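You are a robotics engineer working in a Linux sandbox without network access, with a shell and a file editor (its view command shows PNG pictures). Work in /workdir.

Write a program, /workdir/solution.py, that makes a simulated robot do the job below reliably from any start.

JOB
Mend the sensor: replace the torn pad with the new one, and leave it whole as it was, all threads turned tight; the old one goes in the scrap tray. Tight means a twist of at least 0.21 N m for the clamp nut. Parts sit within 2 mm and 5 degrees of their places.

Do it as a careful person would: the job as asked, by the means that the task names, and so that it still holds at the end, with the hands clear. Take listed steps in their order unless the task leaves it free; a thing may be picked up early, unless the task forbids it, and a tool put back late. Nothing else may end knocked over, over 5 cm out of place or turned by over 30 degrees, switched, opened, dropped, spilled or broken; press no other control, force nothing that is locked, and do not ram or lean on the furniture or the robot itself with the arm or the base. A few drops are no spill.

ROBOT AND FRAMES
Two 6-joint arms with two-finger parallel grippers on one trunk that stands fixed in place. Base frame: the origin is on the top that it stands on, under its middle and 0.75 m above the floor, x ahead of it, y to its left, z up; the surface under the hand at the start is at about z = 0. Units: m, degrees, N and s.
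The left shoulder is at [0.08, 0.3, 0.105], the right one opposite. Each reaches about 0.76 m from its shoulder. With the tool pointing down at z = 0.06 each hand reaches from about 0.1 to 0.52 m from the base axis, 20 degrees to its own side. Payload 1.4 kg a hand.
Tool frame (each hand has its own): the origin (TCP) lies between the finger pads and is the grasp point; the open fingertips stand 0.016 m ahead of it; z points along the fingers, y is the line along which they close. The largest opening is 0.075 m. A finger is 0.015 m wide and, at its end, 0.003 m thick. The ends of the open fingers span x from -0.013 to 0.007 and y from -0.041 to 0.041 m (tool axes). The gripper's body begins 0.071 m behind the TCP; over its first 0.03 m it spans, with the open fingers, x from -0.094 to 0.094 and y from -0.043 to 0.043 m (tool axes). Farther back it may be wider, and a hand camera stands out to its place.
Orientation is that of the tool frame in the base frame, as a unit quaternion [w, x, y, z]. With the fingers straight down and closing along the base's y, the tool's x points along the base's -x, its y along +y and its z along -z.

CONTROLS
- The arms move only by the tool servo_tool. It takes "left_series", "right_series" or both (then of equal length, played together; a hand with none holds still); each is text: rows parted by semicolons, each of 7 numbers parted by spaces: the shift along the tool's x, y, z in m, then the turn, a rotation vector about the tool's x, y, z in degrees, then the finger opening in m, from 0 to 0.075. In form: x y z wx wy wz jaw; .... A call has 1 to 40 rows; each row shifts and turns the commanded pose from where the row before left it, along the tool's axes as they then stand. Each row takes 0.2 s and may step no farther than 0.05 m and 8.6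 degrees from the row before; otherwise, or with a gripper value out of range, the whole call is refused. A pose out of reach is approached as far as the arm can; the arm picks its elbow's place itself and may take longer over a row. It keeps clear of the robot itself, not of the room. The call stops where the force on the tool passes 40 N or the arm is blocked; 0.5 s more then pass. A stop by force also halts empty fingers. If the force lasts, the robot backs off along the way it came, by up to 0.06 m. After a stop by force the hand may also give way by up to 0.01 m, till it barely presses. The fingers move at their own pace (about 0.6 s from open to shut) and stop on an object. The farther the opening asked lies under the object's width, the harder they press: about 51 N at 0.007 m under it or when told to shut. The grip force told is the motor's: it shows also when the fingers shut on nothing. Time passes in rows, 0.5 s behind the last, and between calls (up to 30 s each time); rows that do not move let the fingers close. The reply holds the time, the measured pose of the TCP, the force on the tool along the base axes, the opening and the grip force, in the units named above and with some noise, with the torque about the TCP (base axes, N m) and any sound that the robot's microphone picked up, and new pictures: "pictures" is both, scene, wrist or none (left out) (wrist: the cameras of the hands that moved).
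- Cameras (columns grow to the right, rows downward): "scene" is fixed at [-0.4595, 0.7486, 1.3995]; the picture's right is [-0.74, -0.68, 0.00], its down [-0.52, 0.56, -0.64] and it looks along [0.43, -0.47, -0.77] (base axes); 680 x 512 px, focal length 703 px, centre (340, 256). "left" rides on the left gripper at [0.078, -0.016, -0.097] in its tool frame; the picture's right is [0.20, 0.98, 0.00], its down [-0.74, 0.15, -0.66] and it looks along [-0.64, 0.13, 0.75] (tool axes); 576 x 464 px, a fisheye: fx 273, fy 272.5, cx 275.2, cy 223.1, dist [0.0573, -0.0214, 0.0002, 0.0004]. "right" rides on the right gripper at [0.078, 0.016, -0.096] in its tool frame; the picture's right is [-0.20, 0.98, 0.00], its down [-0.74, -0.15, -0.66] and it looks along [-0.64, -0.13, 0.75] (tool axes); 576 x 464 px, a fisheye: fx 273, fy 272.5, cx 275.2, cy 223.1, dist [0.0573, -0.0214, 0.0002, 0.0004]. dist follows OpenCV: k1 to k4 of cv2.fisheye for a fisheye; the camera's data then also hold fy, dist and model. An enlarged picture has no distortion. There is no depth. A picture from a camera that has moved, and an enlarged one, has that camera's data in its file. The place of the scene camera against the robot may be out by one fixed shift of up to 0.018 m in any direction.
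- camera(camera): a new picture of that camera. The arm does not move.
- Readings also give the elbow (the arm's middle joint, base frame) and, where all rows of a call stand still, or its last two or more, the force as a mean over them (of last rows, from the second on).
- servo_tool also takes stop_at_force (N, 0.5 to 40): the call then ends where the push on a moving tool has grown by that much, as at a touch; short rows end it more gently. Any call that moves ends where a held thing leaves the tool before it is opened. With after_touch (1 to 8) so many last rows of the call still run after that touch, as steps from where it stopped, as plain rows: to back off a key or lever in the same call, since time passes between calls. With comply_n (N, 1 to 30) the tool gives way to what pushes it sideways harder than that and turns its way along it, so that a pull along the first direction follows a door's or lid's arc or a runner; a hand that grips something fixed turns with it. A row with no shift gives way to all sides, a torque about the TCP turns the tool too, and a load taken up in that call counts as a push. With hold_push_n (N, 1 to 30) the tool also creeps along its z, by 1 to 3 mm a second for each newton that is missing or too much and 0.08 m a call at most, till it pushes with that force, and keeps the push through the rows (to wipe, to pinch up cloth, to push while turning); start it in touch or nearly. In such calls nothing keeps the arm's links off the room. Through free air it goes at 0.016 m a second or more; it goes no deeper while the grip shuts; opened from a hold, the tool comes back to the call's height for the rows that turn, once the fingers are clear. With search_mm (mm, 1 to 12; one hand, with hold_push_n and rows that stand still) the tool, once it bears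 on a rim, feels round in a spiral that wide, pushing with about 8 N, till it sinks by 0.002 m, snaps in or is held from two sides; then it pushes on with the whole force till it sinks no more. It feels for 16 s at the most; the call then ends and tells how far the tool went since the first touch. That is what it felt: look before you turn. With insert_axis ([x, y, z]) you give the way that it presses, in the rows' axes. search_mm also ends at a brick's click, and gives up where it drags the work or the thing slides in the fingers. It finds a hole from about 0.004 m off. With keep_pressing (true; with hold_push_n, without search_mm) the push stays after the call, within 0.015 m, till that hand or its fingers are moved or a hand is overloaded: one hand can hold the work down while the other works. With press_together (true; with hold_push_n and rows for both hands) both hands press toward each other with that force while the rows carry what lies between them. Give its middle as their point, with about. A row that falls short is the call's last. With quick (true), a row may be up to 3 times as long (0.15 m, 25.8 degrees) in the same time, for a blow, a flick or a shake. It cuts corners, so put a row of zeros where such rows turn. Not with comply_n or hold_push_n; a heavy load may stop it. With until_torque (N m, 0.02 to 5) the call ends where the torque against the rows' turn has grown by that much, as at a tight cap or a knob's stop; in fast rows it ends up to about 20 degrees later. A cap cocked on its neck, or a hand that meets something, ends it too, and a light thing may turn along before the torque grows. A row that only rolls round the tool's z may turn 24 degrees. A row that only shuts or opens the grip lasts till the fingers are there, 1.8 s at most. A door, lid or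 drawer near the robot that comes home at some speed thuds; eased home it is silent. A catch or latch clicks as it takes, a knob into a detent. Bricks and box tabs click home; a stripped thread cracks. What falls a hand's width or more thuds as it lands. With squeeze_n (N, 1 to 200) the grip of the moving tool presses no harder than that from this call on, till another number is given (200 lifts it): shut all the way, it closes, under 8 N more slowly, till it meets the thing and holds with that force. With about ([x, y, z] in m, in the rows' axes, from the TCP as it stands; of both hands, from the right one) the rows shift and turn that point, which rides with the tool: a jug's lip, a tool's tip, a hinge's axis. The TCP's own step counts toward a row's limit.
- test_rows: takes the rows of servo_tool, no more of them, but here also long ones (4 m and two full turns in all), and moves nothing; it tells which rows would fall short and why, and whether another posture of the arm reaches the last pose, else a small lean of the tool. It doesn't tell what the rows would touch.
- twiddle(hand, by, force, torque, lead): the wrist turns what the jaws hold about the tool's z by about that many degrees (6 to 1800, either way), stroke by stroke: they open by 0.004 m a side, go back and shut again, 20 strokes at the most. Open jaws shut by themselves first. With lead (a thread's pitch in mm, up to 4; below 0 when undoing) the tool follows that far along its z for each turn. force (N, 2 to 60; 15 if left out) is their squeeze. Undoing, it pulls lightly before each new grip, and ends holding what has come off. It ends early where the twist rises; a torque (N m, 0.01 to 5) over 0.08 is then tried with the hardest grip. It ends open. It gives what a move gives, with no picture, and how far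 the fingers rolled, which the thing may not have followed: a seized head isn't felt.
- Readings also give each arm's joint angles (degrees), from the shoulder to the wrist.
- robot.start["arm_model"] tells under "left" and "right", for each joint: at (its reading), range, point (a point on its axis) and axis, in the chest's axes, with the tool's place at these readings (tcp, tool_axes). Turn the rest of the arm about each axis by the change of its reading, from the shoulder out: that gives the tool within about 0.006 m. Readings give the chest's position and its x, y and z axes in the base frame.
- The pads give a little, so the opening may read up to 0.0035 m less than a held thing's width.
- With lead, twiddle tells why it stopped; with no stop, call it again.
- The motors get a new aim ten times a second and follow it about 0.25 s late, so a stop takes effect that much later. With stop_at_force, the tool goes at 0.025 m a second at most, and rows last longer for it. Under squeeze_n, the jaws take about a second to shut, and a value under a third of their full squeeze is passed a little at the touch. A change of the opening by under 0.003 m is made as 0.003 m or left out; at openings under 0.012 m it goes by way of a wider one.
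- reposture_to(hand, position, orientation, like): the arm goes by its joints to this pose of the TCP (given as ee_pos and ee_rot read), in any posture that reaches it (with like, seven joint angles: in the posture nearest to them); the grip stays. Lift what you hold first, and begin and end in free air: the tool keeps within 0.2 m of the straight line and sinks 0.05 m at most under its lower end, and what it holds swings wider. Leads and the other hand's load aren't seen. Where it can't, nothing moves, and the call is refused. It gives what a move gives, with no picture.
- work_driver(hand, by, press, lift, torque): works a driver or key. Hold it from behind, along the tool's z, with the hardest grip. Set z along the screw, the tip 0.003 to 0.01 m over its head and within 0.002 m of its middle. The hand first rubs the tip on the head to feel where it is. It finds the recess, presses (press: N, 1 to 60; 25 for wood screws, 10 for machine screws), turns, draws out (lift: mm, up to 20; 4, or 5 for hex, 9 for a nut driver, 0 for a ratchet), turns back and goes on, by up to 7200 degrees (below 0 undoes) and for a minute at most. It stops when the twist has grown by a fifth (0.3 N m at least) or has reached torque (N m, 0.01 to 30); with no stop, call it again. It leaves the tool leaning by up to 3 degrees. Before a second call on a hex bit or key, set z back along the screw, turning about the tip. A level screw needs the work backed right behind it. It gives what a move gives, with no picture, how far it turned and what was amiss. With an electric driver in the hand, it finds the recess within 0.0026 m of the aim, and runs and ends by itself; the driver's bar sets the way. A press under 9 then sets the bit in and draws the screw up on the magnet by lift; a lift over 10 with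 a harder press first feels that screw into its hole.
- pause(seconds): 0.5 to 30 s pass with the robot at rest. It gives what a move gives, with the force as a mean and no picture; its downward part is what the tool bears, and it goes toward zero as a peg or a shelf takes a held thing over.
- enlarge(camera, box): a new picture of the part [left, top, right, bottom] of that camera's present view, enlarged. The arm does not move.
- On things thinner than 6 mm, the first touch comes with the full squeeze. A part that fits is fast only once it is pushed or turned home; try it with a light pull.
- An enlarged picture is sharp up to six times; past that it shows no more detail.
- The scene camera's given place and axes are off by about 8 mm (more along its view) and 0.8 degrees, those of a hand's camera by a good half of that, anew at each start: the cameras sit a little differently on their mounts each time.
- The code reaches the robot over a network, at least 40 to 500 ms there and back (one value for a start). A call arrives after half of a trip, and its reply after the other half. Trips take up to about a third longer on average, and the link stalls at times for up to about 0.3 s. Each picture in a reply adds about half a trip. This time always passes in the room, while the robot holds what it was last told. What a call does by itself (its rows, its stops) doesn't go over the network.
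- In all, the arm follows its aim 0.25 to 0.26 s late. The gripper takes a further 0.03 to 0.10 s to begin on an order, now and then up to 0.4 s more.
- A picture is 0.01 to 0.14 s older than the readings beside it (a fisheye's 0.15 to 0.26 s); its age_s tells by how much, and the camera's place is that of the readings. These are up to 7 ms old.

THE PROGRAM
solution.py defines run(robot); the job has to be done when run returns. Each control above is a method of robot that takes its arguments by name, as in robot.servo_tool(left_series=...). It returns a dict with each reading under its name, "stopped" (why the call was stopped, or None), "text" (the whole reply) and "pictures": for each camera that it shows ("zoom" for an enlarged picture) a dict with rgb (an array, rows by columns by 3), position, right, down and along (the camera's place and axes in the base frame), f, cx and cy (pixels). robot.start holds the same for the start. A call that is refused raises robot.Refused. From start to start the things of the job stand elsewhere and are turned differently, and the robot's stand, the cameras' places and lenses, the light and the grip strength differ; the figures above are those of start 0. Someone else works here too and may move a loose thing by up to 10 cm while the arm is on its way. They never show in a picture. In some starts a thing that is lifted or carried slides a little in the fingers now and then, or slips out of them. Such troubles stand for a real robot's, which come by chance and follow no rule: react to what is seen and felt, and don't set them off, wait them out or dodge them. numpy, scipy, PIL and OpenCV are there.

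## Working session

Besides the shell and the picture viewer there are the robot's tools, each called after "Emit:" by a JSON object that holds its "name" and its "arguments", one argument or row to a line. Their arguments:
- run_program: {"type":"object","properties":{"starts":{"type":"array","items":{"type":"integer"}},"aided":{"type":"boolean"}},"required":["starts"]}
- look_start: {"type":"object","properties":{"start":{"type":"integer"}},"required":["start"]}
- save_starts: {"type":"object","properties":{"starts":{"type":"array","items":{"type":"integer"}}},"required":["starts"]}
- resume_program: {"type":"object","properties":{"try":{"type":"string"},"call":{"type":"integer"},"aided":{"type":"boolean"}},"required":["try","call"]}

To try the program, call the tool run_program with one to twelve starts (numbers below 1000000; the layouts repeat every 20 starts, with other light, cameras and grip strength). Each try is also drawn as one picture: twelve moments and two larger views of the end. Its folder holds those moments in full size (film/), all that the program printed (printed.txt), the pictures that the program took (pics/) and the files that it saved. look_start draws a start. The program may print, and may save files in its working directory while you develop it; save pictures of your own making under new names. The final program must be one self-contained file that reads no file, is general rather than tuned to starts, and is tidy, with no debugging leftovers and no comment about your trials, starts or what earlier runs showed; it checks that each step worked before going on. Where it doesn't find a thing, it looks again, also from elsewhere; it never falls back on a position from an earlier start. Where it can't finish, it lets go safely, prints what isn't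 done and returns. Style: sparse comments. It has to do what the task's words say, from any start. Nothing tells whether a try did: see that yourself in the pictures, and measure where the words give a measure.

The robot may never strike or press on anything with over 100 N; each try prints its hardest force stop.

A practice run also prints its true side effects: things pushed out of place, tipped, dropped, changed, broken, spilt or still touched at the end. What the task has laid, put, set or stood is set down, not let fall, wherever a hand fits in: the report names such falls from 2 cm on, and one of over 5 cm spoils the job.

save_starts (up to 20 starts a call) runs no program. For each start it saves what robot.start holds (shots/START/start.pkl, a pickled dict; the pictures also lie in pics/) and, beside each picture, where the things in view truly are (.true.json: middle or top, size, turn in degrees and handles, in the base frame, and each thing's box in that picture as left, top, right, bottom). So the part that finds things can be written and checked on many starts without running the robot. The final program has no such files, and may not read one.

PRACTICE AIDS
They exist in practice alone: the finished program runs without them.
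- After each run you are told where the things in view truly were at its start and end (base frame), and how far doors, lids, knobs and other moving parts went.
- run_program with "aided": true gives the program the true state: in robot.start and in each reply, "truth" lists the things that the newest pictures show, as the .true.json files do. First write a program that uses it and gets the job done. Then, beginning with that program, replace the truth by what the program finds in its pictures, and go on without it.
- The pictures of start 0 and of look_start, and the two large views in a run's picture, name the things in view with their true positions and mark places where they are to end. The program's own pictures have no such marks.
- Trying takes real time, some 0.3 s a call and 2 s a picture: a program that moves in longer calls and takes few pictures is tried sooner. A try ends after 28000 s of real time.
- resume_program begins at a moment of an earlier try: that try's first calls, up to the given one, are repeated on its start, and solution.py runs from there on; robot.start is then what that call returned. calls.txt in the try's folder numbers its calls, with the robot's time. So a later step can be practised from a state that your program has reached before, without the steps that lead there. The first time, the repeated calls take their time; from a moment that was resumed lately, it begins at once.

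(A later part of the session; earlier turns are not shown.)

View /workdir/pics/end.png

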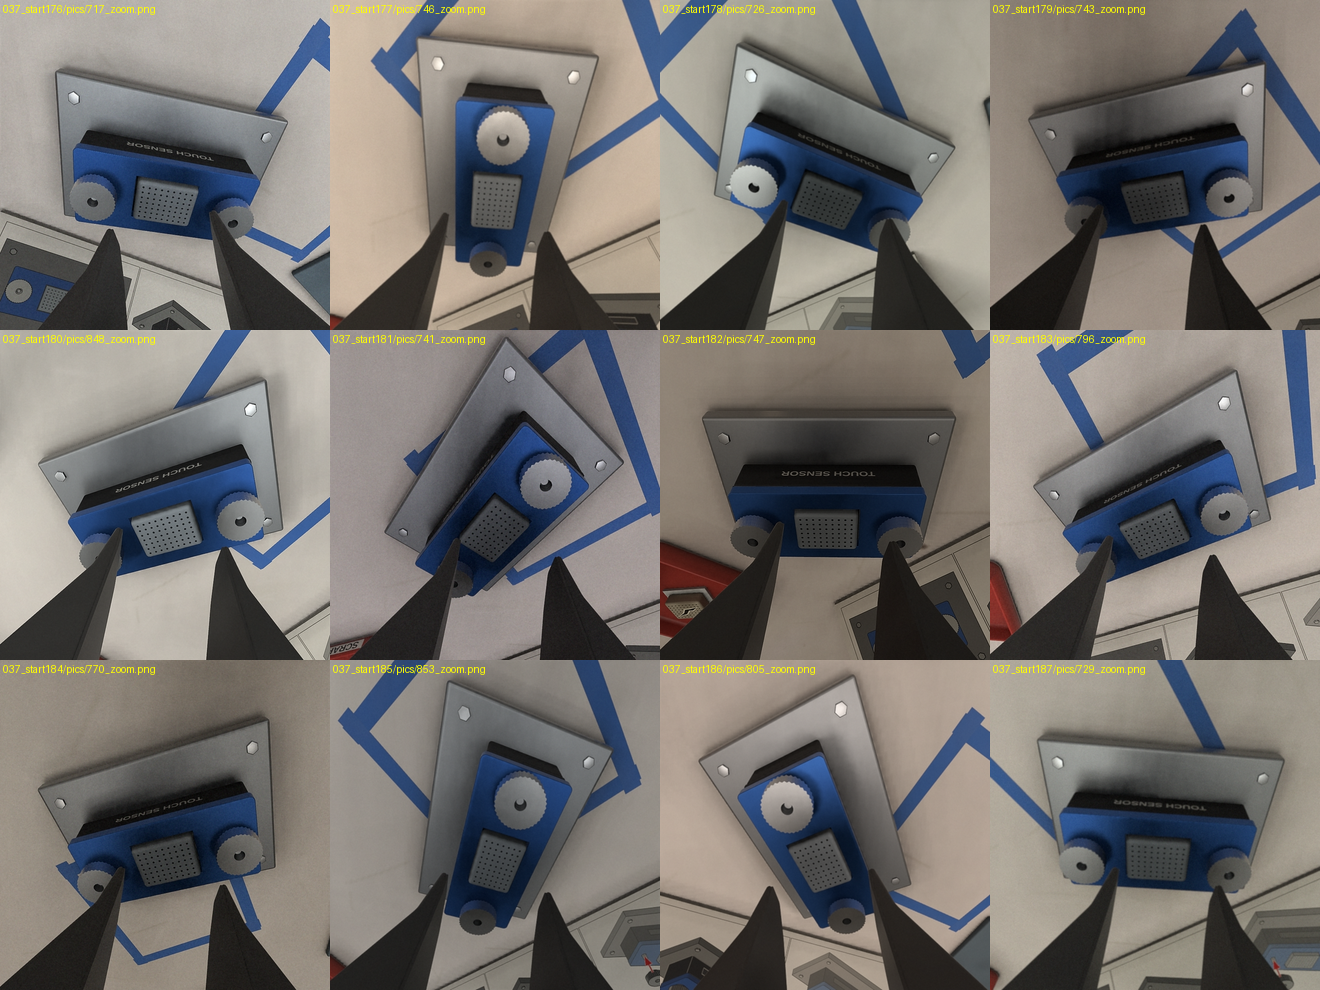

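Emit:
{"name": "run_program", "arguments": {
  "starts": [172,188,189,190,191,192,193,194,195,196,197,198]
}}

```text
start 172: the program ran to its end; ended at 1407 s after 929 calls; force stops 0; side effects: none; picture: runs/038_start172/film.png
truly, at the start (base frame, m): touch sensor middle [0.164, -0.037, 0.032], turned -60.0 degrees; pad middle [0.272, 0.297, 0.017], turned 62.0 degrees; clamp frame middle [0.164, -0.037, 0.052], turned -60.0 degrees; clamp nut middle [0.141, 0.003, 0.063], turned -60.0 degrees; clamp nut middle [0.187, -0.077, 0.063], turned -60.0 degrees; torn pad middle [0.164, -0.037, 0.052], turned -60.0 degrees; scrap top [0.315, -0.282, 0.004], turned -94.0 degrees; scrap tray middle [0.315, -0.282, 0.013], turned -94.0 degrees; small white box middle [0.481, 0.401, 0.034], turned -90.0 degrees; kitting board middle [0.263, 0.225, 0.004], turned -99.0 degrees; violet test lamp middle [0.436, -0.536, 0.042], turned 142.0 degrees; test lamp switch middle [0.417, -0.561, 0.03], turned to 7.0 degrees (shut -7.0, open 7.0); leaflet middle [0.509, -0.014, 0.133], turned -92.0 degrees; mailer box lid middle [0.74, -0.097, 0.075], turned to -0.0 degrees (shut 0.0, open 125.0); tracker power switch middle [0.445, -0.7, 0.051], turned to -7.0 degrees (shut -7.0, open 7.0); blue marker box middle [0.665, -0.62, 0.034], turned -102.0 degrees
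truly, at the end (base frame, m): touch sensor middle [0.165, -0.035, 0.032], turned -61.0 degrees; pad middle [0.166, -0.035, 0.052], turned -61.0 degrees; clamp frame middle [0.166, -0.036, 0.051], turned -61.0 degrees; clamp nut middle [0.143, 0.005, 0.063], turned 89.0 degrees; clamp nut middle [0.188, -0.075, 0.063], turned -120.0 degrees; torn pad middle [0.318, -0.281, 0.013], turned -120.0 degrees; scrap top [0.315, -0.282, 0.004], turned -94.0 degrees; scrap tray middle [0.315, -0.282, 0.013], turned -94.0 degrees; test lamp switch middle [0.417, -0.561, 0.03], turned to 7.0 degrees (shut -7.0, open 7.0); violet test lamp middle [0.436, -0.536, 0.042], turned 142.0 degrees; kitting board middle [0.263, 0.225, 0.004], turned -99.0 degrees; small white box middle [0.481, 0.401, 0.034], turned -90.0 degrees; grey lead middle [0.076, -0.644, 0.011]; table scale middle [0.28, 0.725, 0.009], turned -90.0 degrees; grey plug middle [-0.022, -0.62, 0.015], turned -90.0 degrees; tracker power switch middle [0.445, -0.7, 0.051], turned to -7.0 degrees (shut -7.0, open 7.0)
truly, parts that move: test lamp switch turns from -7 (shut) to 7 (open) degrees: 7 at the start, 7 to 7 on the way, 7 at the end; mailer box lid turns from 0 (shut) to 125 (open) degrees: -0 at the start, -0 to -0 on the way, -0 at the end; tracker power switch turns from -7 (shut) to 7 (open) degrees: -7 at the start, -7 to -7 on the way, -7 at the end; log key slides from 0 (shut) to 5 (open) mm: -0 at the start, -0 to -0 on the way, -0 at the end; table scale tare button slides from 0 (shut) to 2 (open) mm: -0 at the start, -0 to -0 on the way, -0 at the end
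Looking again: the clamp frame slipped out of the fingers
The sensor is mended.

start 188: the program ran to its end; ended at 1192 s after 679 calls; force stops 0; side effects: none; picture: runs/038_start188/film.png
truly, at the start (base frame, m): touch sensor middle [0.304, -0.062, 0.032], turned -71.0 degrees; pad middle [0.4, 0.158, 0.016], turned -72.0 degrees; clamp frame middle [0.304, -0.062, 0.052], turned -71.0 degrees; clamp nut middle [0.289, -0.018, 0.063], turned -71.0 degrees; clamp nut middle [0.319, -0.105, 0.063], turned -71.0 degrees; torn pad middle [0.304, -0.062, 0.052], turned -71.0 degrees; scrap top [0.351, -0.289, 0.004], turned -92.0 degrees; scrap tray middle [0.351, -0.289, 0.013], turned -92.0 degrees; kitting board middle [0.331, 0.225, 0.004], turned -84.0 degrees; small white box middle [0.531, 0.351, 0.034], turned -90.0 degrees; leaflet middle [0.546, -0.112, 0.133], turned -95.0 degrees; violet test lamp middle [0.486, -0.586, 0.042], turned 142.0 degrees; test lamp switch middle [0.467, -0.611, 0.03], turned to 7.0 degrees (shut -7.0, open 7.0); table scale middle [0.33, 0.675, 0.009], turned -90.0 degrees; mailer box lid middle [0.79, -0.147, 0.075], turned to -0.0 degrees (shut 0.0, open 125.0)
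truly, at the end (base frame, m): touch sensor middle [0.305, -0.061, 0.032], turned -71.0 degrees; pad middle [0.306, -0.061, 0.052], turned -71.0 degrees; clamp frame middle [0.306, -0.062, 0.051], turned -71.0 degrees; clamp nut middle [0.29, -0.018, 0.063], turned 124.0 degrees; clamp nut middle [0.32, -0.105, 0.063], turned -78.0 degrees; torn pad middle [0.351, -0.29, 0.013], turned -90.0 degrees; scrap top [0.351, -0.289, 0.004], turned -92.0 degrees; table scale tare button middle [0.244, 0.62, 0.019], slid to -0.0 (shut 0.0, open 0.002); scrap tray middle [0.351, -0.289, 0.013], turned -92.0 degrees; kitting board middle [0.331, 0.225, 0.004], turned -84.0 degrees; table scale middle [0.33, 0.675, 0.009], turned -90.0 degrees; grey lead middle [0.126, -0.694, 0.011]; test lamp switch middle [0.467, -0.611, 0.03], turned to 7.0 degrees (shut -7.0, open 7.0); violet test lamp middle [0.486, -0.586, 0.042], turned 142.0 degrees; grey plug middle [0.028, -0.67, 0.015], turned -90.0 degrees; small white box middle [0.531, 0.351, 0.034], turned -90.0 degrees
truly, parts that move: test lamp switch turns from -7 (shut) to 7 (open) degrees: 7 at the start, 7 to 7 on the way, 7 at the end; mailer box lid turns from 0 (shut) to 125 (open) degrees: -0 at the start, -0 to -0 on the way, -0 at the end; table scale tare button slides from 0 (shut) to 2 (open) mm: -0 at the start, -0 to -0 on the way, -0 at the end
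The sensor is mended.

start 189: the program ran to its end; ended at 1297 s after 689 calls; force stops 0; side effects: none; picture: runs/038_start189/film.png
truly, at the start (base frame, m): touch sensor middle [0.215, -0.018, 0.032], turned -131.0 degrees; pad middle [0.273, 0.138, 0.009], turned 25.0 degrees; clamp frame middle [0.215, -0.018, 0.052], turned -131.0 degrees; clamp nut middle [0.245, 0.016, 0.063], turned -131.0 degrees; clamp nut middle [0.185, -0.053, 0.063], turned -131.0 degrees; torn pad middle [0.215, -0.018, 0.052], turned -131.0 degrees; scrap top [0.258, -0.347, 0.004], turned -95.0 degrees; small white box middle [0.481, 0.351, 0.034], turned -90.0 degrees; kitting board middle [0.295, 0.286, 0.004], turned -111.0 degrees; leaflet middle [0.504, -0.055, 0.133], turned -93.0 degrees; scrap tray middle [0.258, -0.347, 0.013], turned -95.0 degrees; mailer box lid middle [0.74, -0.147, 0.075], turned to -0.0 degrees (shut 0.0, open 125.0); violet test lamp middle [0.436, -0.586, 0.042], turned 142.0 degrees; large mailer box middle [0.772, -0.148, 0.041], turned -91.0 degrees; test lamp switch middle [0.417, -0.611, 0.03], turned to 7.0 degrees (shut -7.0, open 7.0); table scale middle [0.28, 0.675, 0.009], turned -90.0 degrees
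truly, at the end (base frame, m): touch sensor middle [0.215, -0.018, 0.032], turned -131.0 degrees; pad middle [0.214, -0.018, 0.052], turned -131.0 degrees; clamp frame middle [0.214, -0.019, 0.051], turned -132.0 degrees; clamp nut middle [0.245, 0.016, 0.063], turned 105.0 degrees; clamp nut middle [0.184, -0.053, 0.063], turned 148.0 degrees; torn pad middle [0.257, -0.349, 0.013], turned 151.0 degrees; scrap top [0.258, -0.347, 0.004], turned -95.0 degrees; scrap tray middle [0.258, -0.347, 0.013], turned -95.0 degrees; kitting board middle [0.295, 0.286, 0.004], turned -111.0 degrees; table scale tare button middle [0.194, 0.62, 0.019], slid to -0.0 (shut 0.0, open 0.002); table scale middle [0.28, 0.675, 0.009], turned -90.0 degrees; test lamp switch middle [0.417, -0.611, 0.03], turned to 7.0 degrees (shut -7.0, open 7.0); violet test lamp middle [0.436, -0.586, 0.042], turned 142.0 degrees; small white box middle [0.481, 0.351, 0.034], turned -90.0 degrees; grey lead middle [0.076, -0.694, 0.011]; grey plug middle [-0.022, -0.67, 0.015], turned -90.0 degrees
truly, parts that move: mailer box lid turns from 0 (shut) to 125 (open) degrees: -0 at the start, -0 to -0 on the way, -0 at the end; test lamp switch turns from -7 (shut) to 7 (open) degrees: 7 at the start, 7 to 7 on the way, 7 at the end; tracker power switch turns from -7 (shut) to 7 (open) degrees: -7 at the start, -7 to -7 on the way, -7 at the end; table scale tare button slides from 0 (shut) to 2 (open) mm: -0 at the start, -0 to -0 on the way, -0 at the end; log key slides from 0 (shut) to 5 (open) mm: -0 at the start, -0 to -0 on the way, -0 at the end
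The sensor is mended.

start 190: the program ran to its end; ended at 1185 s after 682 calls; force stops 0; side effects: none; picture: runs/038_start190/film.png
truly, at the start (base frame, m): touch sensor middle [0.279, 0.006, 0.032], turned -32.0 degrees; pad middle [0.278, 0.362, 0.017], turned -130.0 degrees; clamp frame middle [0.279, 0.006, 0.052], turned -32.0 degrees; clamp nut middle [0.24, 0.03, 0.063], turned -32.0 degrees; clamp nut middle [0.318, -0.018, 0.063], turned -32.0 degrees; torn pad middle [0.279, 0.006, 0.052], turned -32.0 degrees; scrap top [0.346, -0.21, 0.004], turned -106.0 degrees; kitting board middle [0.294, 0.311, 0.004], turned -124.0 degrees; scrap tray middle [0.346, -0.21, 0.013], turned -106.0 degrees; small white box middle [0.481, 0.451, 0.034], turned -90.0 degrees; leaflet middle [0.519, 0.127, 0.133], turned -91.0 degrees; violet test lamp middle [0.436, -0.486, 0.042], turned 142.0 degrees; test lamp switch middle [0.417, -0.511, 0.03], turned to 7.0 degrees (shut -7.0, open 7.0); tracker power switch middle [0.445, -0.65, 0.051], turned to -7.0 degrees (shut -7.0, open 7.0); blue marker box middle [0.665, -0.57, 0.034], turned -102.0 degrees; log key middle [0.445, -0.7, 0.048], slid to -0.0 (shut 0.0, open 0.005)
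truly, at the end (base frame, m): touch sensor middle [0.28, 0.006, 0.032], turned -32.0 degrees; pad middle [0.281, 0.006, 0.052], turned 148.0 degrees; clamp frame middle [0.281, 0.006, 0.051], turned -32.0 degrees; clamp nut middle [0.241, 0.03, 0.063], turned 164.0 degrees; clamp nut middle [0.319, -0.018, 0.063], turned 53.0 degrees; torn pad middle [0.348, -0.21, 0.013], turned -119.0 degrees; scrap top [0.346, -0.21, 0.004], turned -106.0 degrees; kitting board middle [0.294, 0.311, 0.004], turned -124.0 degrees; test lamp switch middle [0.417, -0.511, 0.03], turned to 7.0 degrees (shut -7.0, open 7.0); violet test lamp middle [0.436, -0.486, 0.042], turned 142.0 degrees; grey lead middle [0.076, -0.594, 0.011]; small white box middle [0.481, 0.451, 0.034], turned -90.0 degrees; scrap tray middle [0.346, -0.21, 0.013], turned -106.0 degrees; table scale tare button middle [0.194, 0.72, 0.019], slid to -0.0 (shut 0.0, open 0.002); tracker power switch middle [0.445, -0.65, 0.051], turned to -7.0 degrees (shut -7.0, open 7.0); grey plug middle [-0.022, -0.57, 0.015], turned -90.0 degrees
truly, parts that move: test lamp switch turns from -7 (shut) to 7 (open) degrees: 7 at the start, 7 to 7 on the way, 7 at the end; tracker power switch turns from -7 (shut) to 7 (open) degrees: -7 at the start, -7 to -7 on the way, -7 at the end; log key slides from 0 (shut) to 5 (open) mm: -0 at the start, -0 to -0 on the way, -0 at the end; table scale tare button slides from 0 (shut) to 2 (open) mm: -0 at the start, -0 to -0 on the way, -0 at the end; mailer box lid turns from 0 (shut) to 125 (open) degrees: -0 at the start, -0 to -0 on the way, -0 at the end
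Looking again: the clamp nut is not where it was
The sensor is mended.

start 191: the program ran to its end; ended at 1404 s after 757 calls; force stops 0; side effects: none; picture: runs/038_start191/film.png
truly, at the start (base frame, m): touch sensor middle [0.357, 0.054, 0.032], turned -82.0 degrees; pad middle [0.405, 0.238, 0.009], turned 77.0 degrees; clamp frame middle [0.357, 0.054, 0.052], turned -82.0 degrees; clamp nut middle [0.35, 0.1, 0.063], turned -82.0 degrees; clamp nut middle [0.363, 0.009, 0.063], turned -82.0 degrees; torn pad middle [0.357, 0.054, 0.052], turned -82.0 degrees; scrap top [0.323, -0.255, 0.004], turned -128.0 degrees; scrap tray middle [0.323, -0.255, 0.013], turned -128.0 degrees; kitting board middle [0.298, 0.381, 0.004], turned -73.0 degrees; small white box middle [0.531, 0.451, 0.034], turned -90.0 degrees; violet test lamp middle [0.486, -0.486, 0.042], turned 142.0 degrees; test lamp switch middle [0.467, -0.511, 0.03], turned to 7.0 degrees (shut -7.0, open 7.0); leaflet middle [0.563, 0.001, 0.133], turned -93.0 degrees; tracker power switch middle [0.495, -0.65, 0.051], turned to -7.0 degrees (shut -7.0, open 7.0); grey lead middle [0.126, -0.594, 0.011]; log key middle [0.495, -0.7, 0.048], slid to -0.0 (shut 0.0, open 0.005)
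truly, at the end (base frame, m): touch sensor middle [0.357, 0.054, 0.032], turned -82.0 degrees; pad middle [0.357, 0.054, 0.052], turned 98.0 degrees; clamp frame middle [0.357, 0.055, 0.051], turned -82.0 degrees; clamp nut middle [0.351, 0.1, 0.063], turned 23.0 degrees; clamp nut middle [0.363, 0.008, 0.063], turned 148.0 degrees; torn pad middle [0.331, -0.256, 0.013], turned -180.0 degrees; scrap top [0.323, -0.255, 0.004], turned -128.0 degrees; kitting board middle [0.298, 0.381, 0.004], turned -73.0 degrees; grey lead middle [0.126, -0.594, 0.011]; scrap tray middle [0.323, -0.255, 0.013], turned -128.0 degrees; test lamp switch middle [0.467, -0.511, 0.03], turned to 7.0 degrees (shut -7.0, open 7.0); grey plug middle [0.028, -0.57, 0.015], turned -90.0 degrees; violet test lamp middle [0.486, -0.486, 0.042], turned 142.0 degrees; grey plug middle [0.028, -0.618, 0.015], turned -90.0 degrees; yellow lead middle [0.125, -0.688, 0.011]; small white box middle [0.531, 0.451, 0.034], turned -90.0 degrees
truly, parts that move: test lamp switch turns from -7 (shut) to 7 (open) degrees: 7 at the start, 7 to 7 on the way, 7 at the end; tracker power switch turns from -7 (shut) to 7 (open) degrees: -7 at the start, -7 to -7 on the way, -7 at the end; log key slides from 0 (shut) to 5 (open) mm: -0 at the start, -0 to -0 on the way, -0 at the end; table scale tare button slides from 0 (shut) to 2 (open) mm: -0 at the start, -0 to -0 on the way, -0 at the end; mailer box lid turns from 0 (shut) to 125 (open) degrees: -0 at the start, -0 to -0 on the way, -0 at the end
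Looking again: the clamp frame slipped out of the fingers
Looking again: the clamp frame slipped out of the fingers
Looking again: the clamp nut slipped out of the fingers
The sensor is mended.

start 192: the program ran to its end; ended at 1315 s after 891 calls; force stops 0; side effects: none; picture: runs/038_start192/film.png
truly, at the start (base frame, m): touch sensor middle [0.164, -0.037, 0.032], turned -60.0 degrees; pad middle [0.272, 0.297, 0.017], turned 62.0 degrees; clamp frame middle [0.164, -0.037, 0.052], turned -60.0 degrees; clamp nut middle [0.141, 0.003, 0.063], turned -60.0 degrees; clamp nut middle [0.187, -0.077, 0.063], turned -60.0 degrees; torn pad middle [0.164, -0.037, 0.052], turned -60.0 degrees; scrap top [0.315, -0.282, 0.004], turned -94.0 degrees; scrap tray middle [0.315, -0.282, 0.013], turned -94.0 degrees; small white box middle [0.481, 0.401, 0.034], turned -90.0 degrees; kitting board middle [0.263, 0.225, 0.004], turned -99.0 degrees; violet test lamp middle [0.436, -0.536, 0.042], turned 142.0 degrees; test lamp switch middle [0.417, -0.561, 0.03], turned to 7.0 degrees (shut -7.0, open 7.0); leaflet middle [0.509, -0.014, 0.133], turned -92.0 degrees; mailer box lid middle [0.74, -0.097, 0.075], turned to -0.0 degrees (shut 0.0, open 125.0); tracker power switch middle [0.445, -0.7, 0.051], turned to -7.0 degrees (shut -7.0, open 7.0); blue marker box middle [0.665, -0.62, 0.034], turned -102.0 degrees
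truly, at the end (base frame, m): touch sensor middle [0.164, -0.036, 0.032], turned -60.0 degrees; pad middle [0.165, -0.036, 0.052], turned -60.0 degrees; clamp frame middle [0.165, -0.037, 0.051], turned -60.0 degrees; clamp nut middle [0.141, 0.003, 0.063], turned 85.0 degrees; clamp nut middle [0.187, -0.076, 0.063], turned -161.0 degrees; torn pad middle [0.318, -0.282, 0.013], turned -119.0 degrees; scrap top [0.315, -0.282, 0.004], turned -94.0 degrees; scrap tray middle [0.315, -0.282, 0.013], turned -94.0 degrees; test lamp switch middle [0.417, -0.561, 0.03], turned to 7.0 degrees (shut -7.0, open 7.0); violet test lamp middle [0.436, -0.536, 0.042], turned 142.0 degrees; kitting board middle [0.263, 0.224, 0.004], turned -99.0 degrees; small white box middle [0.481, 0.401, 0.034], turned -90.0 degrees; grey lead middle [0.076, -0.644, 0.011]; grey plug middle [-0.022, -0.62, 0.015], turned -90.0 degrees; tracker power switch middle [0.445, -0.7, 0.051], turned to -7.0 degrees (shut -7.0, open 7.0); yellow lead middle [0.075, -0.738, 0.011]
truly, parts that move: test lamp switch turns from -7 (shut) to 7 (open) degrees: 7 at the start, 7 to 7 on the way, 7 at the end; mailer box lid turns from 0 (shut) to 125 (open) degrees: -0 at the start, -0 to -0 on the way, -0 at the end; tracker power switch turns from -7 (shut) to 7 (open) degrees: -7 at the start, -7 to -7 on the way, -7 at the end; table scale tare button slides from 0 (shut) to 2 (open) mm: -0 at the start, -0 to -0 on the way, -0 at the end
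Looking again: the clamp nut is not where it was
Looking again: the clamp nut slipped out of the fingers
The sensor is mended.

start 193: the program ran to its end; ended at 1510 s after 992 calls; force stops 0; side effects: none; picture: runs/038_start193/film.png
truly, at the start (base frame, m): touch sensor middle [0.378, -0.008, 0.032], turned -102.0 degrees; pad middle [0.299, 0.254, 0.017], turned -100.0 degrees; clamp frame middle [0.378, -0.008, 0.052], turned -102.0 degrees; clamp nut middle [0.387, 0.037, 0.063], turned -102.0 degrees; clamp nut middle [0.368, -0.053, 0.063], turned -102.0 degrees; torn pad middle [0.378, -0.008, 0.052], turned -102.0 degrees; scrap top [0.406, -0.413, 0.004], turned -102.0 degrees; small white box middle [0.531, 0.301, 0.034], turned -90.0 degrees; scrap tray middle [0.406, -0.413, 0.013], turned -102.0 degrees; kitting board middle [0.306, 0.2, 0.004], turned -108.0 degrees; leaflet middle [0.575, -0.1, 0.133], turned -90.0 degrees; table scale middle [0.33, 0.625, 0.009], turned -90.0 degrees; violet test lamp middle [0.486, -0.636, 0.042], turned 142.0 degrees; test lamp switch middle [0.467, -0.661, 0.03], turned to 7.0 degrees (shut -7.0, open 7.0); mailer box lid middle [0.79, -0.197, 0.075], turned to -0.0 degrees (shut 0.0, open 125.0); red marker box middle [0.615, 0.64, 0.034], turned -76.0 degrees
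truly, at the end (base frame, m): touch sensor middle [0.377, -0.008, 0.032], turned -102.0 degrees; pad middle [0.378, -0.008, 0.052], turned 79.0 degrees; clamp frame middle [0.378, -0.009, 0.051], turned -101.0 degrees; clamp nut middle [0.387, 0.037, 0.063], turned 117.0 degrees; clamp nut middle [0.368, -0.053, 0.063], turned 46.0 degrees; torn pad middle [0.402, -0.41, 0.013], turned 88.0 degrees; scrap top [0.406, -0.413, 0.004], turned -102.0 degrees; table scale tare button middle [0.244, 0.57, 0.019], slid to -0.0 (shut 0.0, open 0.002); scrap tray middle [0.406, -0.413, 0.013], turned -102.0 degrees; table scale middle [0.33, 0.625, 0.009], turned -90.0 degrees; kitting board middle [0.306, 0.2, 0.004], turned -108.0 degrees; grey lead middle [0.126, -0.744, 0.011]; small white box middle [0.531, 0.301, 0.034], turned -90.0 degrees; grey plug middle [0.028, -0.72, 0.015], turned -90.0 degrees; test lamp switch middle [0.467, -0.661, 0.03], turned to 7.0 degrees (shut -7.0, open 7.0); violet test lamp middle [0.486, -0.636, 0.042], turned 142.0 degrees
truly, parts that move: test lamp switch turns from -7 (shut) to 7 (open) degrees: 7 at the start, 7 to 7 on the way, 7 at the end; mailer box lid turns from 0 (shut) to 125 (open) degrees: -0 at the start, -0 to -0 on the way, -0 at the end; table scale tare button slides from 0 (shut) to 2 (open) mm: -0 at the start, -0 to -0 on the way, -0 at the end; tracker power switch turns from -7 (shut) to 7 (open) degrees: -7 at the start, -7 to -7 on the way, -7 at the end
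The sensor is mended.

start 194: the program ran to its end; ended at 1176 s after 703 calls; force stops 0; side effects: none; picture: runs/038_start194/film.png
truly, at the start (base frame, m): touch sensor middle [0.319, -0.003, 0.032], turned -28.0 degrees; pad middle [0.407, 0.337, 0.017], turned -95.0 degrees; clamp frame middle [0.319, -0.003, 0.052], turned -28.0 degrees; clamp nut middle [0.278, 0.018, 0.063], turned -28.0 degrees; clamp nut middle [0.359, -0.025, 0.063], turned -28.0 degrees; torn pad middle [0.319, -0.003, 0.052], turned -28.0 degrees; scrap top [0.364, -0.256, 0.004], turned -57.0 degrees; scrap tray middle [0.364, -0.256, 0.013], turned -57.0 degrees; kitting board middle [0.363, 0.348, 0.004], turned -80.0 degrees; small white box middle [0.531, 0.451, 0.034], turned -90.0 degrees; violet test lamp middle [0.486, -0.486, 0.042], turned 142.0 degrees; test lamp switch middle [0.467, -0.511, 0.03], turned to 7.0 degrees (shut -7.0, open 7.0); leaflet middle [0.561, 0.067, 0.133], turned -90.0 degrees; tracker power switch middle [0.495, -0.65, 0.051], turned to -7.0 degrees (shut -7.0, open 7.0); log key middle [0.495, -0.7, 0.048], slid to -0.0 (shut 0.0, open 0.005)
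truly, at the end (base frame, m): touch sensor middle [0.319, -0.003, 0.032], turned -28.0 degrees; pad middle [0.32, -0.003, 0.052], turned 152.0 degrees; clamp frame middle [0.32, -0.003, 0.051], turned -27.0 degrees; clamp nut middle [0.278, 0.018, 0.063], turned -54.0 degrees; clamp nut middle [0.36, -0.024, 0.063], turned -164.0 degrees; torn pad middle [0.366, -0.256, 0.013], turned -86.0 degrees; scrap top [0.364, -0.256, 0.004], turned -57.0 degrees; grey lead middle [0.126, -0.594, 0.011]; kitting board middle [0.363, 0.348, 0.004], turned -80.0 degrees; scrap tray middle [0.364, -0.256, 0.013], turned -57.0 degrees; test lamp switch middle [0.467, -0.511, 0.03], turned to 7.0 degrees (shut -7.0, open 7.0); violet test lamp middle [0.486, -0.486, 0.042], turned 142.0 degrees; grey plug middle [0.028, -0.57, 0.015], turned -90.0 degrees; yellow lead middle [0.125, -0.688, 0.011]; grey plug middle [0.028, -0.618, 0.015], turned -90.0 degrees; tracker power switch middle [0.495, -0.65, 0.051], turned to -7.0 degrees (shut -7.0, open 7.0)
truly, parts that move: test lamp switch turns from -7 (shut) to 7 (open) degrees: 7 at the start, 7 to 7 on the way, 7 at the end; tracker power switch turns from -7 (shut) to 7 (open) degrees: -7 at the start, -7 to -7 on the way, -7 at the end; log key slides from 0 (shut) to 5 (open) mm: -0 at the start, -0 to -0 on the way, -0 at the end; table scale tare button slides from 0 (shut) to 2 (open) mm: -0 at the start, -0 to -0 on the way, -0 at the end; calibration key slides from 0 (shut) to 5 (open) mm: -0 at the start, -0 to -0 on the way, -0 at the end; mailer box lid turns from 0 (shut) to 125 (open) degrees: -0 at the start, -0 to -0 on the way, -0 at the end
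The sensor is mended.

start 195: the program ran to its end; ended at 1147 s after 691 calls; force stops 0; side effects: none; picture: runs/038_start195/film.png
truly, at the start (base frame, m): touch sensor middle [0.235, 0.011, 0.032], turned -65.0 degrees; pad middle [0.287, 0.405, 0.016], turned -14.0 degrees; clamp frame middle [0.235, 0.012, 0.052], turned -65.0 degrees; clamp nut middle [0.216, 0.053, 0.063], turned -65.0 degrees; clamp nut middle [0.254, -0.03, 0.063], turned -65.0 degrees; torn pad middle [0.235, 0.011, 0.052], turned -65.0 degrees; scrap top [0.325, -0.217, 0.004], turned -103.0 degrees; scrap tray middle [0.325, -0.217, 0.013], turned -103.0 degrees; kitting board middle [0.254, 0.312, 0.004], turned -68.0 degrees; leaflet middle [0.494, 0.122, 0.133], turned -92.0 degrees; small white box middle [0.481, 0.451, 0.034], turned -90.0 degrees; violet test lamp middle [0.436, -0.486, 0.042], turned 142.0 degrees; test lamp switch middle [0.417, -0.511, 0.03], turned to 7.0 degrees (shut -7.0, open 7.0); tracker power switch middle [0.445, -0.65, 0.051], turned to -7.0 degrees (shut -7.0, open 7.0); blue marker box middle [0.665, -0.57, 0.034], turned -102.0 degrees; log key middle [0.445, -0.7, 0.048], slid to -0.0 (shut 0.0, open 0.005)
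truly, at the end (base frame, m): touch sensor middle [0.236, 0.011, 0.032], turned -64.0 degrees; pad middle [0.237, 0.011, 0.052], turned -64.0 degrees; clamp frame middle [0.237, 0.011, 0.051], turned -64.0 degrees; clamp nut middle [0.216, 0.053, 0.063], turned -165.0 degrees; clamp nut middle [0.256, -0.03, 0.063], turned 105.0 degrees; torn pad middle [0.326, -0.217, 0.013], turned -121.0 degrees; scrap top [0.325, -0.217, 0.004], turned -103.0 degrees; kitting board middle [0.254, 0.312, 0.004], turned -68.0 degrees; test lamp switch middle [0.417, -0.511, 0.03], turned to 7.0 degrees (shut -7.0, open 7.0); grey lead middle [0.076, -0.594, 0.011]; violet test lamp middle [0.436, -0.486, 0.042], turned 142.0 degrees; small white box middle [0.481, 0.451, 0.034], turned -90.0 degrees; scrap tray middle [0.325, -0.217, 0.013], turned -103.0 degrees; grey plug middle [-0.022, -0.57, 0.015], turned -90.0 degrees; yellow lead middle [0.075, -0.688, 0.011]; tracker power switch middle [0.445, -0.65, 0.051], turned to -7.0 degrees (shut -7.0, open 7.0)
truly, parts that move: test lamp switch turns from -7 (shut) to 7 (open) degrees: 7 at the start, 7 to 7 on the way, 7 at the end; tracker power switch turns from -7 (shut) to 7 (open) degrees: -7 at the start, -7 to -7 on the way, -7 at the end; log key slides from 0 (shut) to 5 (open) mm: -0 at the start, -0 to -0 on the way, -0 at the end; table scale tare button slides from 0 (shut) to 2 (open) mm: -0 at the start, -0 to -0 on the way, -0 at the end; mailer box lid turns from 0 (shut) to 125 (open) degrees: -0 at the start, -0 to -0 on the way, -0 at the end
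The sensor is mended.

start 196: the program ran to its end; ended at 1131 s after 703 calls; force stops 0; side effects: none; picture: runs/038_start196/film.png
truly, at the start (base frame, m): touch sensor middle [0.332, -0.086, 0.032], turned -73.0 degrees; pad middle [0.293, 0.226, 0.017], turned 126.0 degrees; clamp frame middle [0.332, -0.086, 0.052], turned -73.0 degrees; clamp nut middle [0.318, -0.042, 0.063], turned -73.0 degrees; clamp nut middle [0.345, -0.13, 0.063], turned -73.0 degrees; torn pad middle [0.332, -0.086, 0.052], turned -73.0 degrees; scrap top [0.374, -0.302, 0.004], turned -71.0 degrees; scrap tray middle [0.374, -0.302, 0.013], turned -71.0 degrees; small white box middle [0.531, 0.351, 0.034], turned -90.0 degrees; kitting board middle [0.333, 0.195, 0.004], turned -108.0 degrees; leaflet middle [0.533, 0.011, 0.133], turned -90.0 degrees; violet test lamp middle [0.486, -0.586, 0.042], turned 142.0 degrees; test lamp switch middle [0.467, -0.611, 0.03], turned to 7.0 degrees (shut -7.0, open 7.0); table scale tare button middle [0.244, 0.62, 0.019], slid to -0.0 (shut 0.0, open 0.002); table scale middle [0.33, 0.675, 0.009], turned -90.0 degrees; mailer box lid middle [0.79, -0.147, 0.075], turned to -0.0 degrees (shut 0.0, open 125.0)
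truly, at the end (base frame, m): touch sensor middle [0.333, -0.085, 0.032], turned -73.0 degrees; pad middle [0.333, -0.085, 0.052], turned 107.0 degrees; clamp frame middle [0.334, -0.085, 0.051], turned -73.0 degrees; clamp nut middle [0.319, -0.041, 0.063], turned -59.0 degrees; clamp nut middle [0.346, -0.129, 0.063], turned -169.0 degrees; torn pad middle [0.375, -0.304, 0.013], turned 92.0 degrees; scrap top [0.374, -0.302, 0.004], turned -71.0 degrees; table scale tare button middle [0.244, 0.62, 0.019], slid to -0.0 (shut 0.0, open 0.002); scrap tray middle [0.374, -0.302, 0.013], turned -71.0 degrees; table scale middle [0.33, 0.675, 0.009], turned -90.0 degrees; kitting board middle [0.333, 0.195, 0.004], turned -108.0 degrees; grey lead middle [0.126, -0.694, 0.011]; test lamp switch middle [0.467, -0.611, 0.03], turned to 7.0 degrees (shut -7.0, open 7.0); violet test lamp middle [0.486, -0.586, 0.042], turned 142.0 degrees; grey plug middle [0.028, -0.67, 0.015], turned -90.0 degrees; small white box middle [0.531, 0.351, 0.034], turned -90.0 degrees
truly, parts that move: test lamp switch turns from -7 (shut) to 7 (open) degrees: 7 at the start, 7 to 7 on the way, 7 at the end; table scale tare button slides from 0 (shut) to 2 (open) mm: -0 at the start, -0 to -0 on the way, -0 at the end; mailer box lid turns from 0 (shut) to 125 (open) degrees: -0 at the start, -0 to -0 on the way, -0 at the end; tracker power switch turns from -7 (shut) to 7 (open) degrees: -7 at the start, -7 to -7 on the way, -7 at the end
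Looking again: the clamp nut is not where it was
The sensor is mended.

start 197: the program ran to its end; ended at 34 s after 15 calls; force stops 0; side effects: none; picture: runs/038_start197/film.png
truly, at the start (base frame, m): touch sensor middle [0.263, 0.025, 0.032], turned -45.0 degrees; pad middle [0.261, 0.273, 0.017], turned 37.0 degrees; clamp frame middle [0.263, 0.025, 0.052], turned -45.0 degrees; clamp nut middle [0.23, 0.057, 0.063], turned -45.0 degrees; clamp nut middle [0.296, -0.007, 0.063], turned -45.0 degrees; torn pad middle [0.263, 0.025, 0.052], turned -45.0 degrees; scrap top [0.356, -0.33, 0.004], turned -72.0 degrees; scrap tray middle [0.356, -0.33, 0.013], turned -72.0 degrees; small white box middle [0.481, 0.401, 0.034], turned -90.0 degrees; kitting board middle [0.266, 0.331, 0.004], turned -106.0 degrees; violet test lamp middle [0.436, -0.536, 0.042], turned 142.0 degrees; test lamp switch middle [0.417, -0.561, 0.03], turned to 7.0 degrees (shut -7.0, open 7.0); leaflet middle [0.492, 0.023, 0.133], turned -93.0 degrees; mailer box lid middle [0.74, -0.097, 0.075], turned to -0.0 degrees (shut 0.0, open 125.0); tracker power switch middle [0.445, -0.7, 0.051], turned to -7.0 degrees (shut -7.0, open 7.0); blue marker box middle [0.665, -0.62, 0.034], turned -102.0 degrees
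truly, at the end (base frame, m): touch sensor middle [0.263, 0.025, 0.032], turned -45.0 degrees; pad middle [0.261, 0.273, 0.017], turned 37.0 degrees; clamp frame middle [0.263, 0.025, 0.052], turned -45.0 degrees; clamp nut middle [0.23, 0.057, 0.063], turned -45.0 degrees; clamp nut middle [0.296, -0.007, 0.063], turned -45.0 degrees; torn pad middle [0.263, 0.025, 0.052], turned -45.0 degrees; scrap top [0.356, -0.33, 0.004], turned -72.0 degrees; kitting board middle [0.266, 0.331, 0.004], turned -106.0 degrees; scrap tray middle [0.356, -0.33, 0.013], turned -72.0 degrees; test lamp switch middle [0.417, -0.561, 0.03], turned to 7.0 degrees (shut -7.0, open 7.0); violet test lamp middle [0.436, -0.536, 0.042], turned 142.0 degrees; table scale tare button middle [0.194, 0.67, 0.019], slid to -0.0 (shut 0.0, open 0.002); grey lead middle [0.076, -0.644, 0.011]; small white box middle [0.481, 0.401, 0.034], turned -90.0 degrees; grey plug middle [-0.022, -0.62, 0.015], turned -90.0 degrees; table scale middle [0.28, 0.725, 0.009], turned -90.0 degrees
truly, parts that move: test lamp switch turns from -7 (shut) to 7 (open) degrees: 7 at the start, 7 to 7 on the way, 7 at the end; mailer box lid turns from 0 (shut) to 125 (open) degrees: -0 at the start, -0 to -0 on the way, -0 at the end; tracker power switch turns from -7 (shut) to 7 (open) degrees: -7 at the start, -7 to -7 on the way, -7 at the end; table scale tare button slides from 0 (shut) to 2 (open) mm: -0 at the start, -0 to -0 on the way, -0 at the end
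Gave up: the left camera does not show the fingers. Not done: find the parts and mend the sensor.

start 198: the program ran to its end; ended at 1133 s after 709 calls; force stops 0; side effects: none; picture: runs/038_start198/film.png
truly, at the start (base frame, m): touch sensor middle [0.287, 0.086, 0.032], turned -146.0 degrees; pad middle [0.378, 0.377, 0.009], turned -23.0 degrees; clamp frame middle [0.287, 0.086, 0.052], turned -146.0 degrees; clamp nut middle [0.324, 0.112, 0.063], turned -146.0 degrees; clamp nut middle [0.249, 0.06, 0.063], turned -146.0 degrees; torn pad middle [0.287, 0.086, 0.052], turned -146.0 degrees; scrap top [0.319, -0.299, 0.004], turned -98.0 degrees; kitting board middle [0.377, 0.273, 0.004], turned -90.0 degrees; scrap tray middle [0.319, -0.299, 0.013], turned -98.0 degrees; small white box middle [0.481, 0.401, 0.034], turned -90.0 degrees; leaflet middle [0.507, -0.102, 0.133], turned -90.0 degrees; violet test lamp middle [0.436, -0.536, 0.042], turned 142.0 degrees; test lamp switch middle [0.417, -0.561, 0.03], turned to 7.0 degrees (shut -7.0, open 7.0); mailer box lid middle [0.74, -0.097, 0.075], turned to -0.0 degrees (shut 0.0, open 125.0); tracker power switch middle [0.445, -0.7, 0.051], turned to -7.0 degrees (shut -7.0, open 7.0); blue marker box middle [0.665, -0.62, 0.034], turned -102.0 degrees
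truly, at the end (base frame, m): touch sensor middle [0.287, 0.085, 0.032], turned -145.0 degrees; pad middle [0.288, 0.085, 0.052], turned -145.0 degrees; clamp frame middle [0.288, 0.085, 0.051], turned -145.0 degrees; clamp nut middle [0.325, 0.111, 0.063], turned 118.0 degrees; clamp nut middle [0.25, 0.058, 0.063], turned 116.0 degrees; torn pad middle [0.32, -0.3, 0.013], turned 180.0 degrees; scrap top [0.32, -0.299, 0.004], turned -98.0 degrees; scrap tray middle [0.32, -0.299, 0.013], turned -98.0 degrees; test lamp switch middle [0.417, -0.561, 0.03], turned to 7.0 degrees (shut -7.0, open 7.0); kitting board middle [0.377, 0.273, 0.004], turned -90.0 degrees; violet test lamp middle [0.436, -0.536, 0.042], turned 142.0 degrees; small white box middle [0.482, 0.401, 0.034], turned -90.0 degrees; grey lead middle [0.076, -0.644, 0.011]; table scale middle [0.28, 0.725, 0.009], turned -90.0 degrees; grey plug middle [-0.022, -0.62, 0.015], turned -90.0 degrees; tracker power switch middle [0.445, -0.7, 0.051], turned to -7.0 degrees (shut -7.0, open 7.0)
truly, parts that move: test lamp switch turns from -7 (shut) to 7 (open) degrees: 7 at the start, 7 to 7 on the way, 7 at the end; mailer box lid turns from 0 (shut) to 125 (open) degrees: -0 at the start, -0 to -0 on the way, -0 at the end; tracker power switch turns from -7 (shut) to 7 (open) degrees: -7 at the start, -7 to -7 on the way, -7 at the end; table scale tare button slides from 0 (shut) to 2 (open) mm: -0 at the start, -0 to -0 on the way, -0 at the end; log key slides from 0 (shut) to 5 (open) mm: -0 at the start, -0 to -0 on the way, -0 at the end
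Looking again: the clamp frame slipped out of the fingers
The sensor is mended.
```

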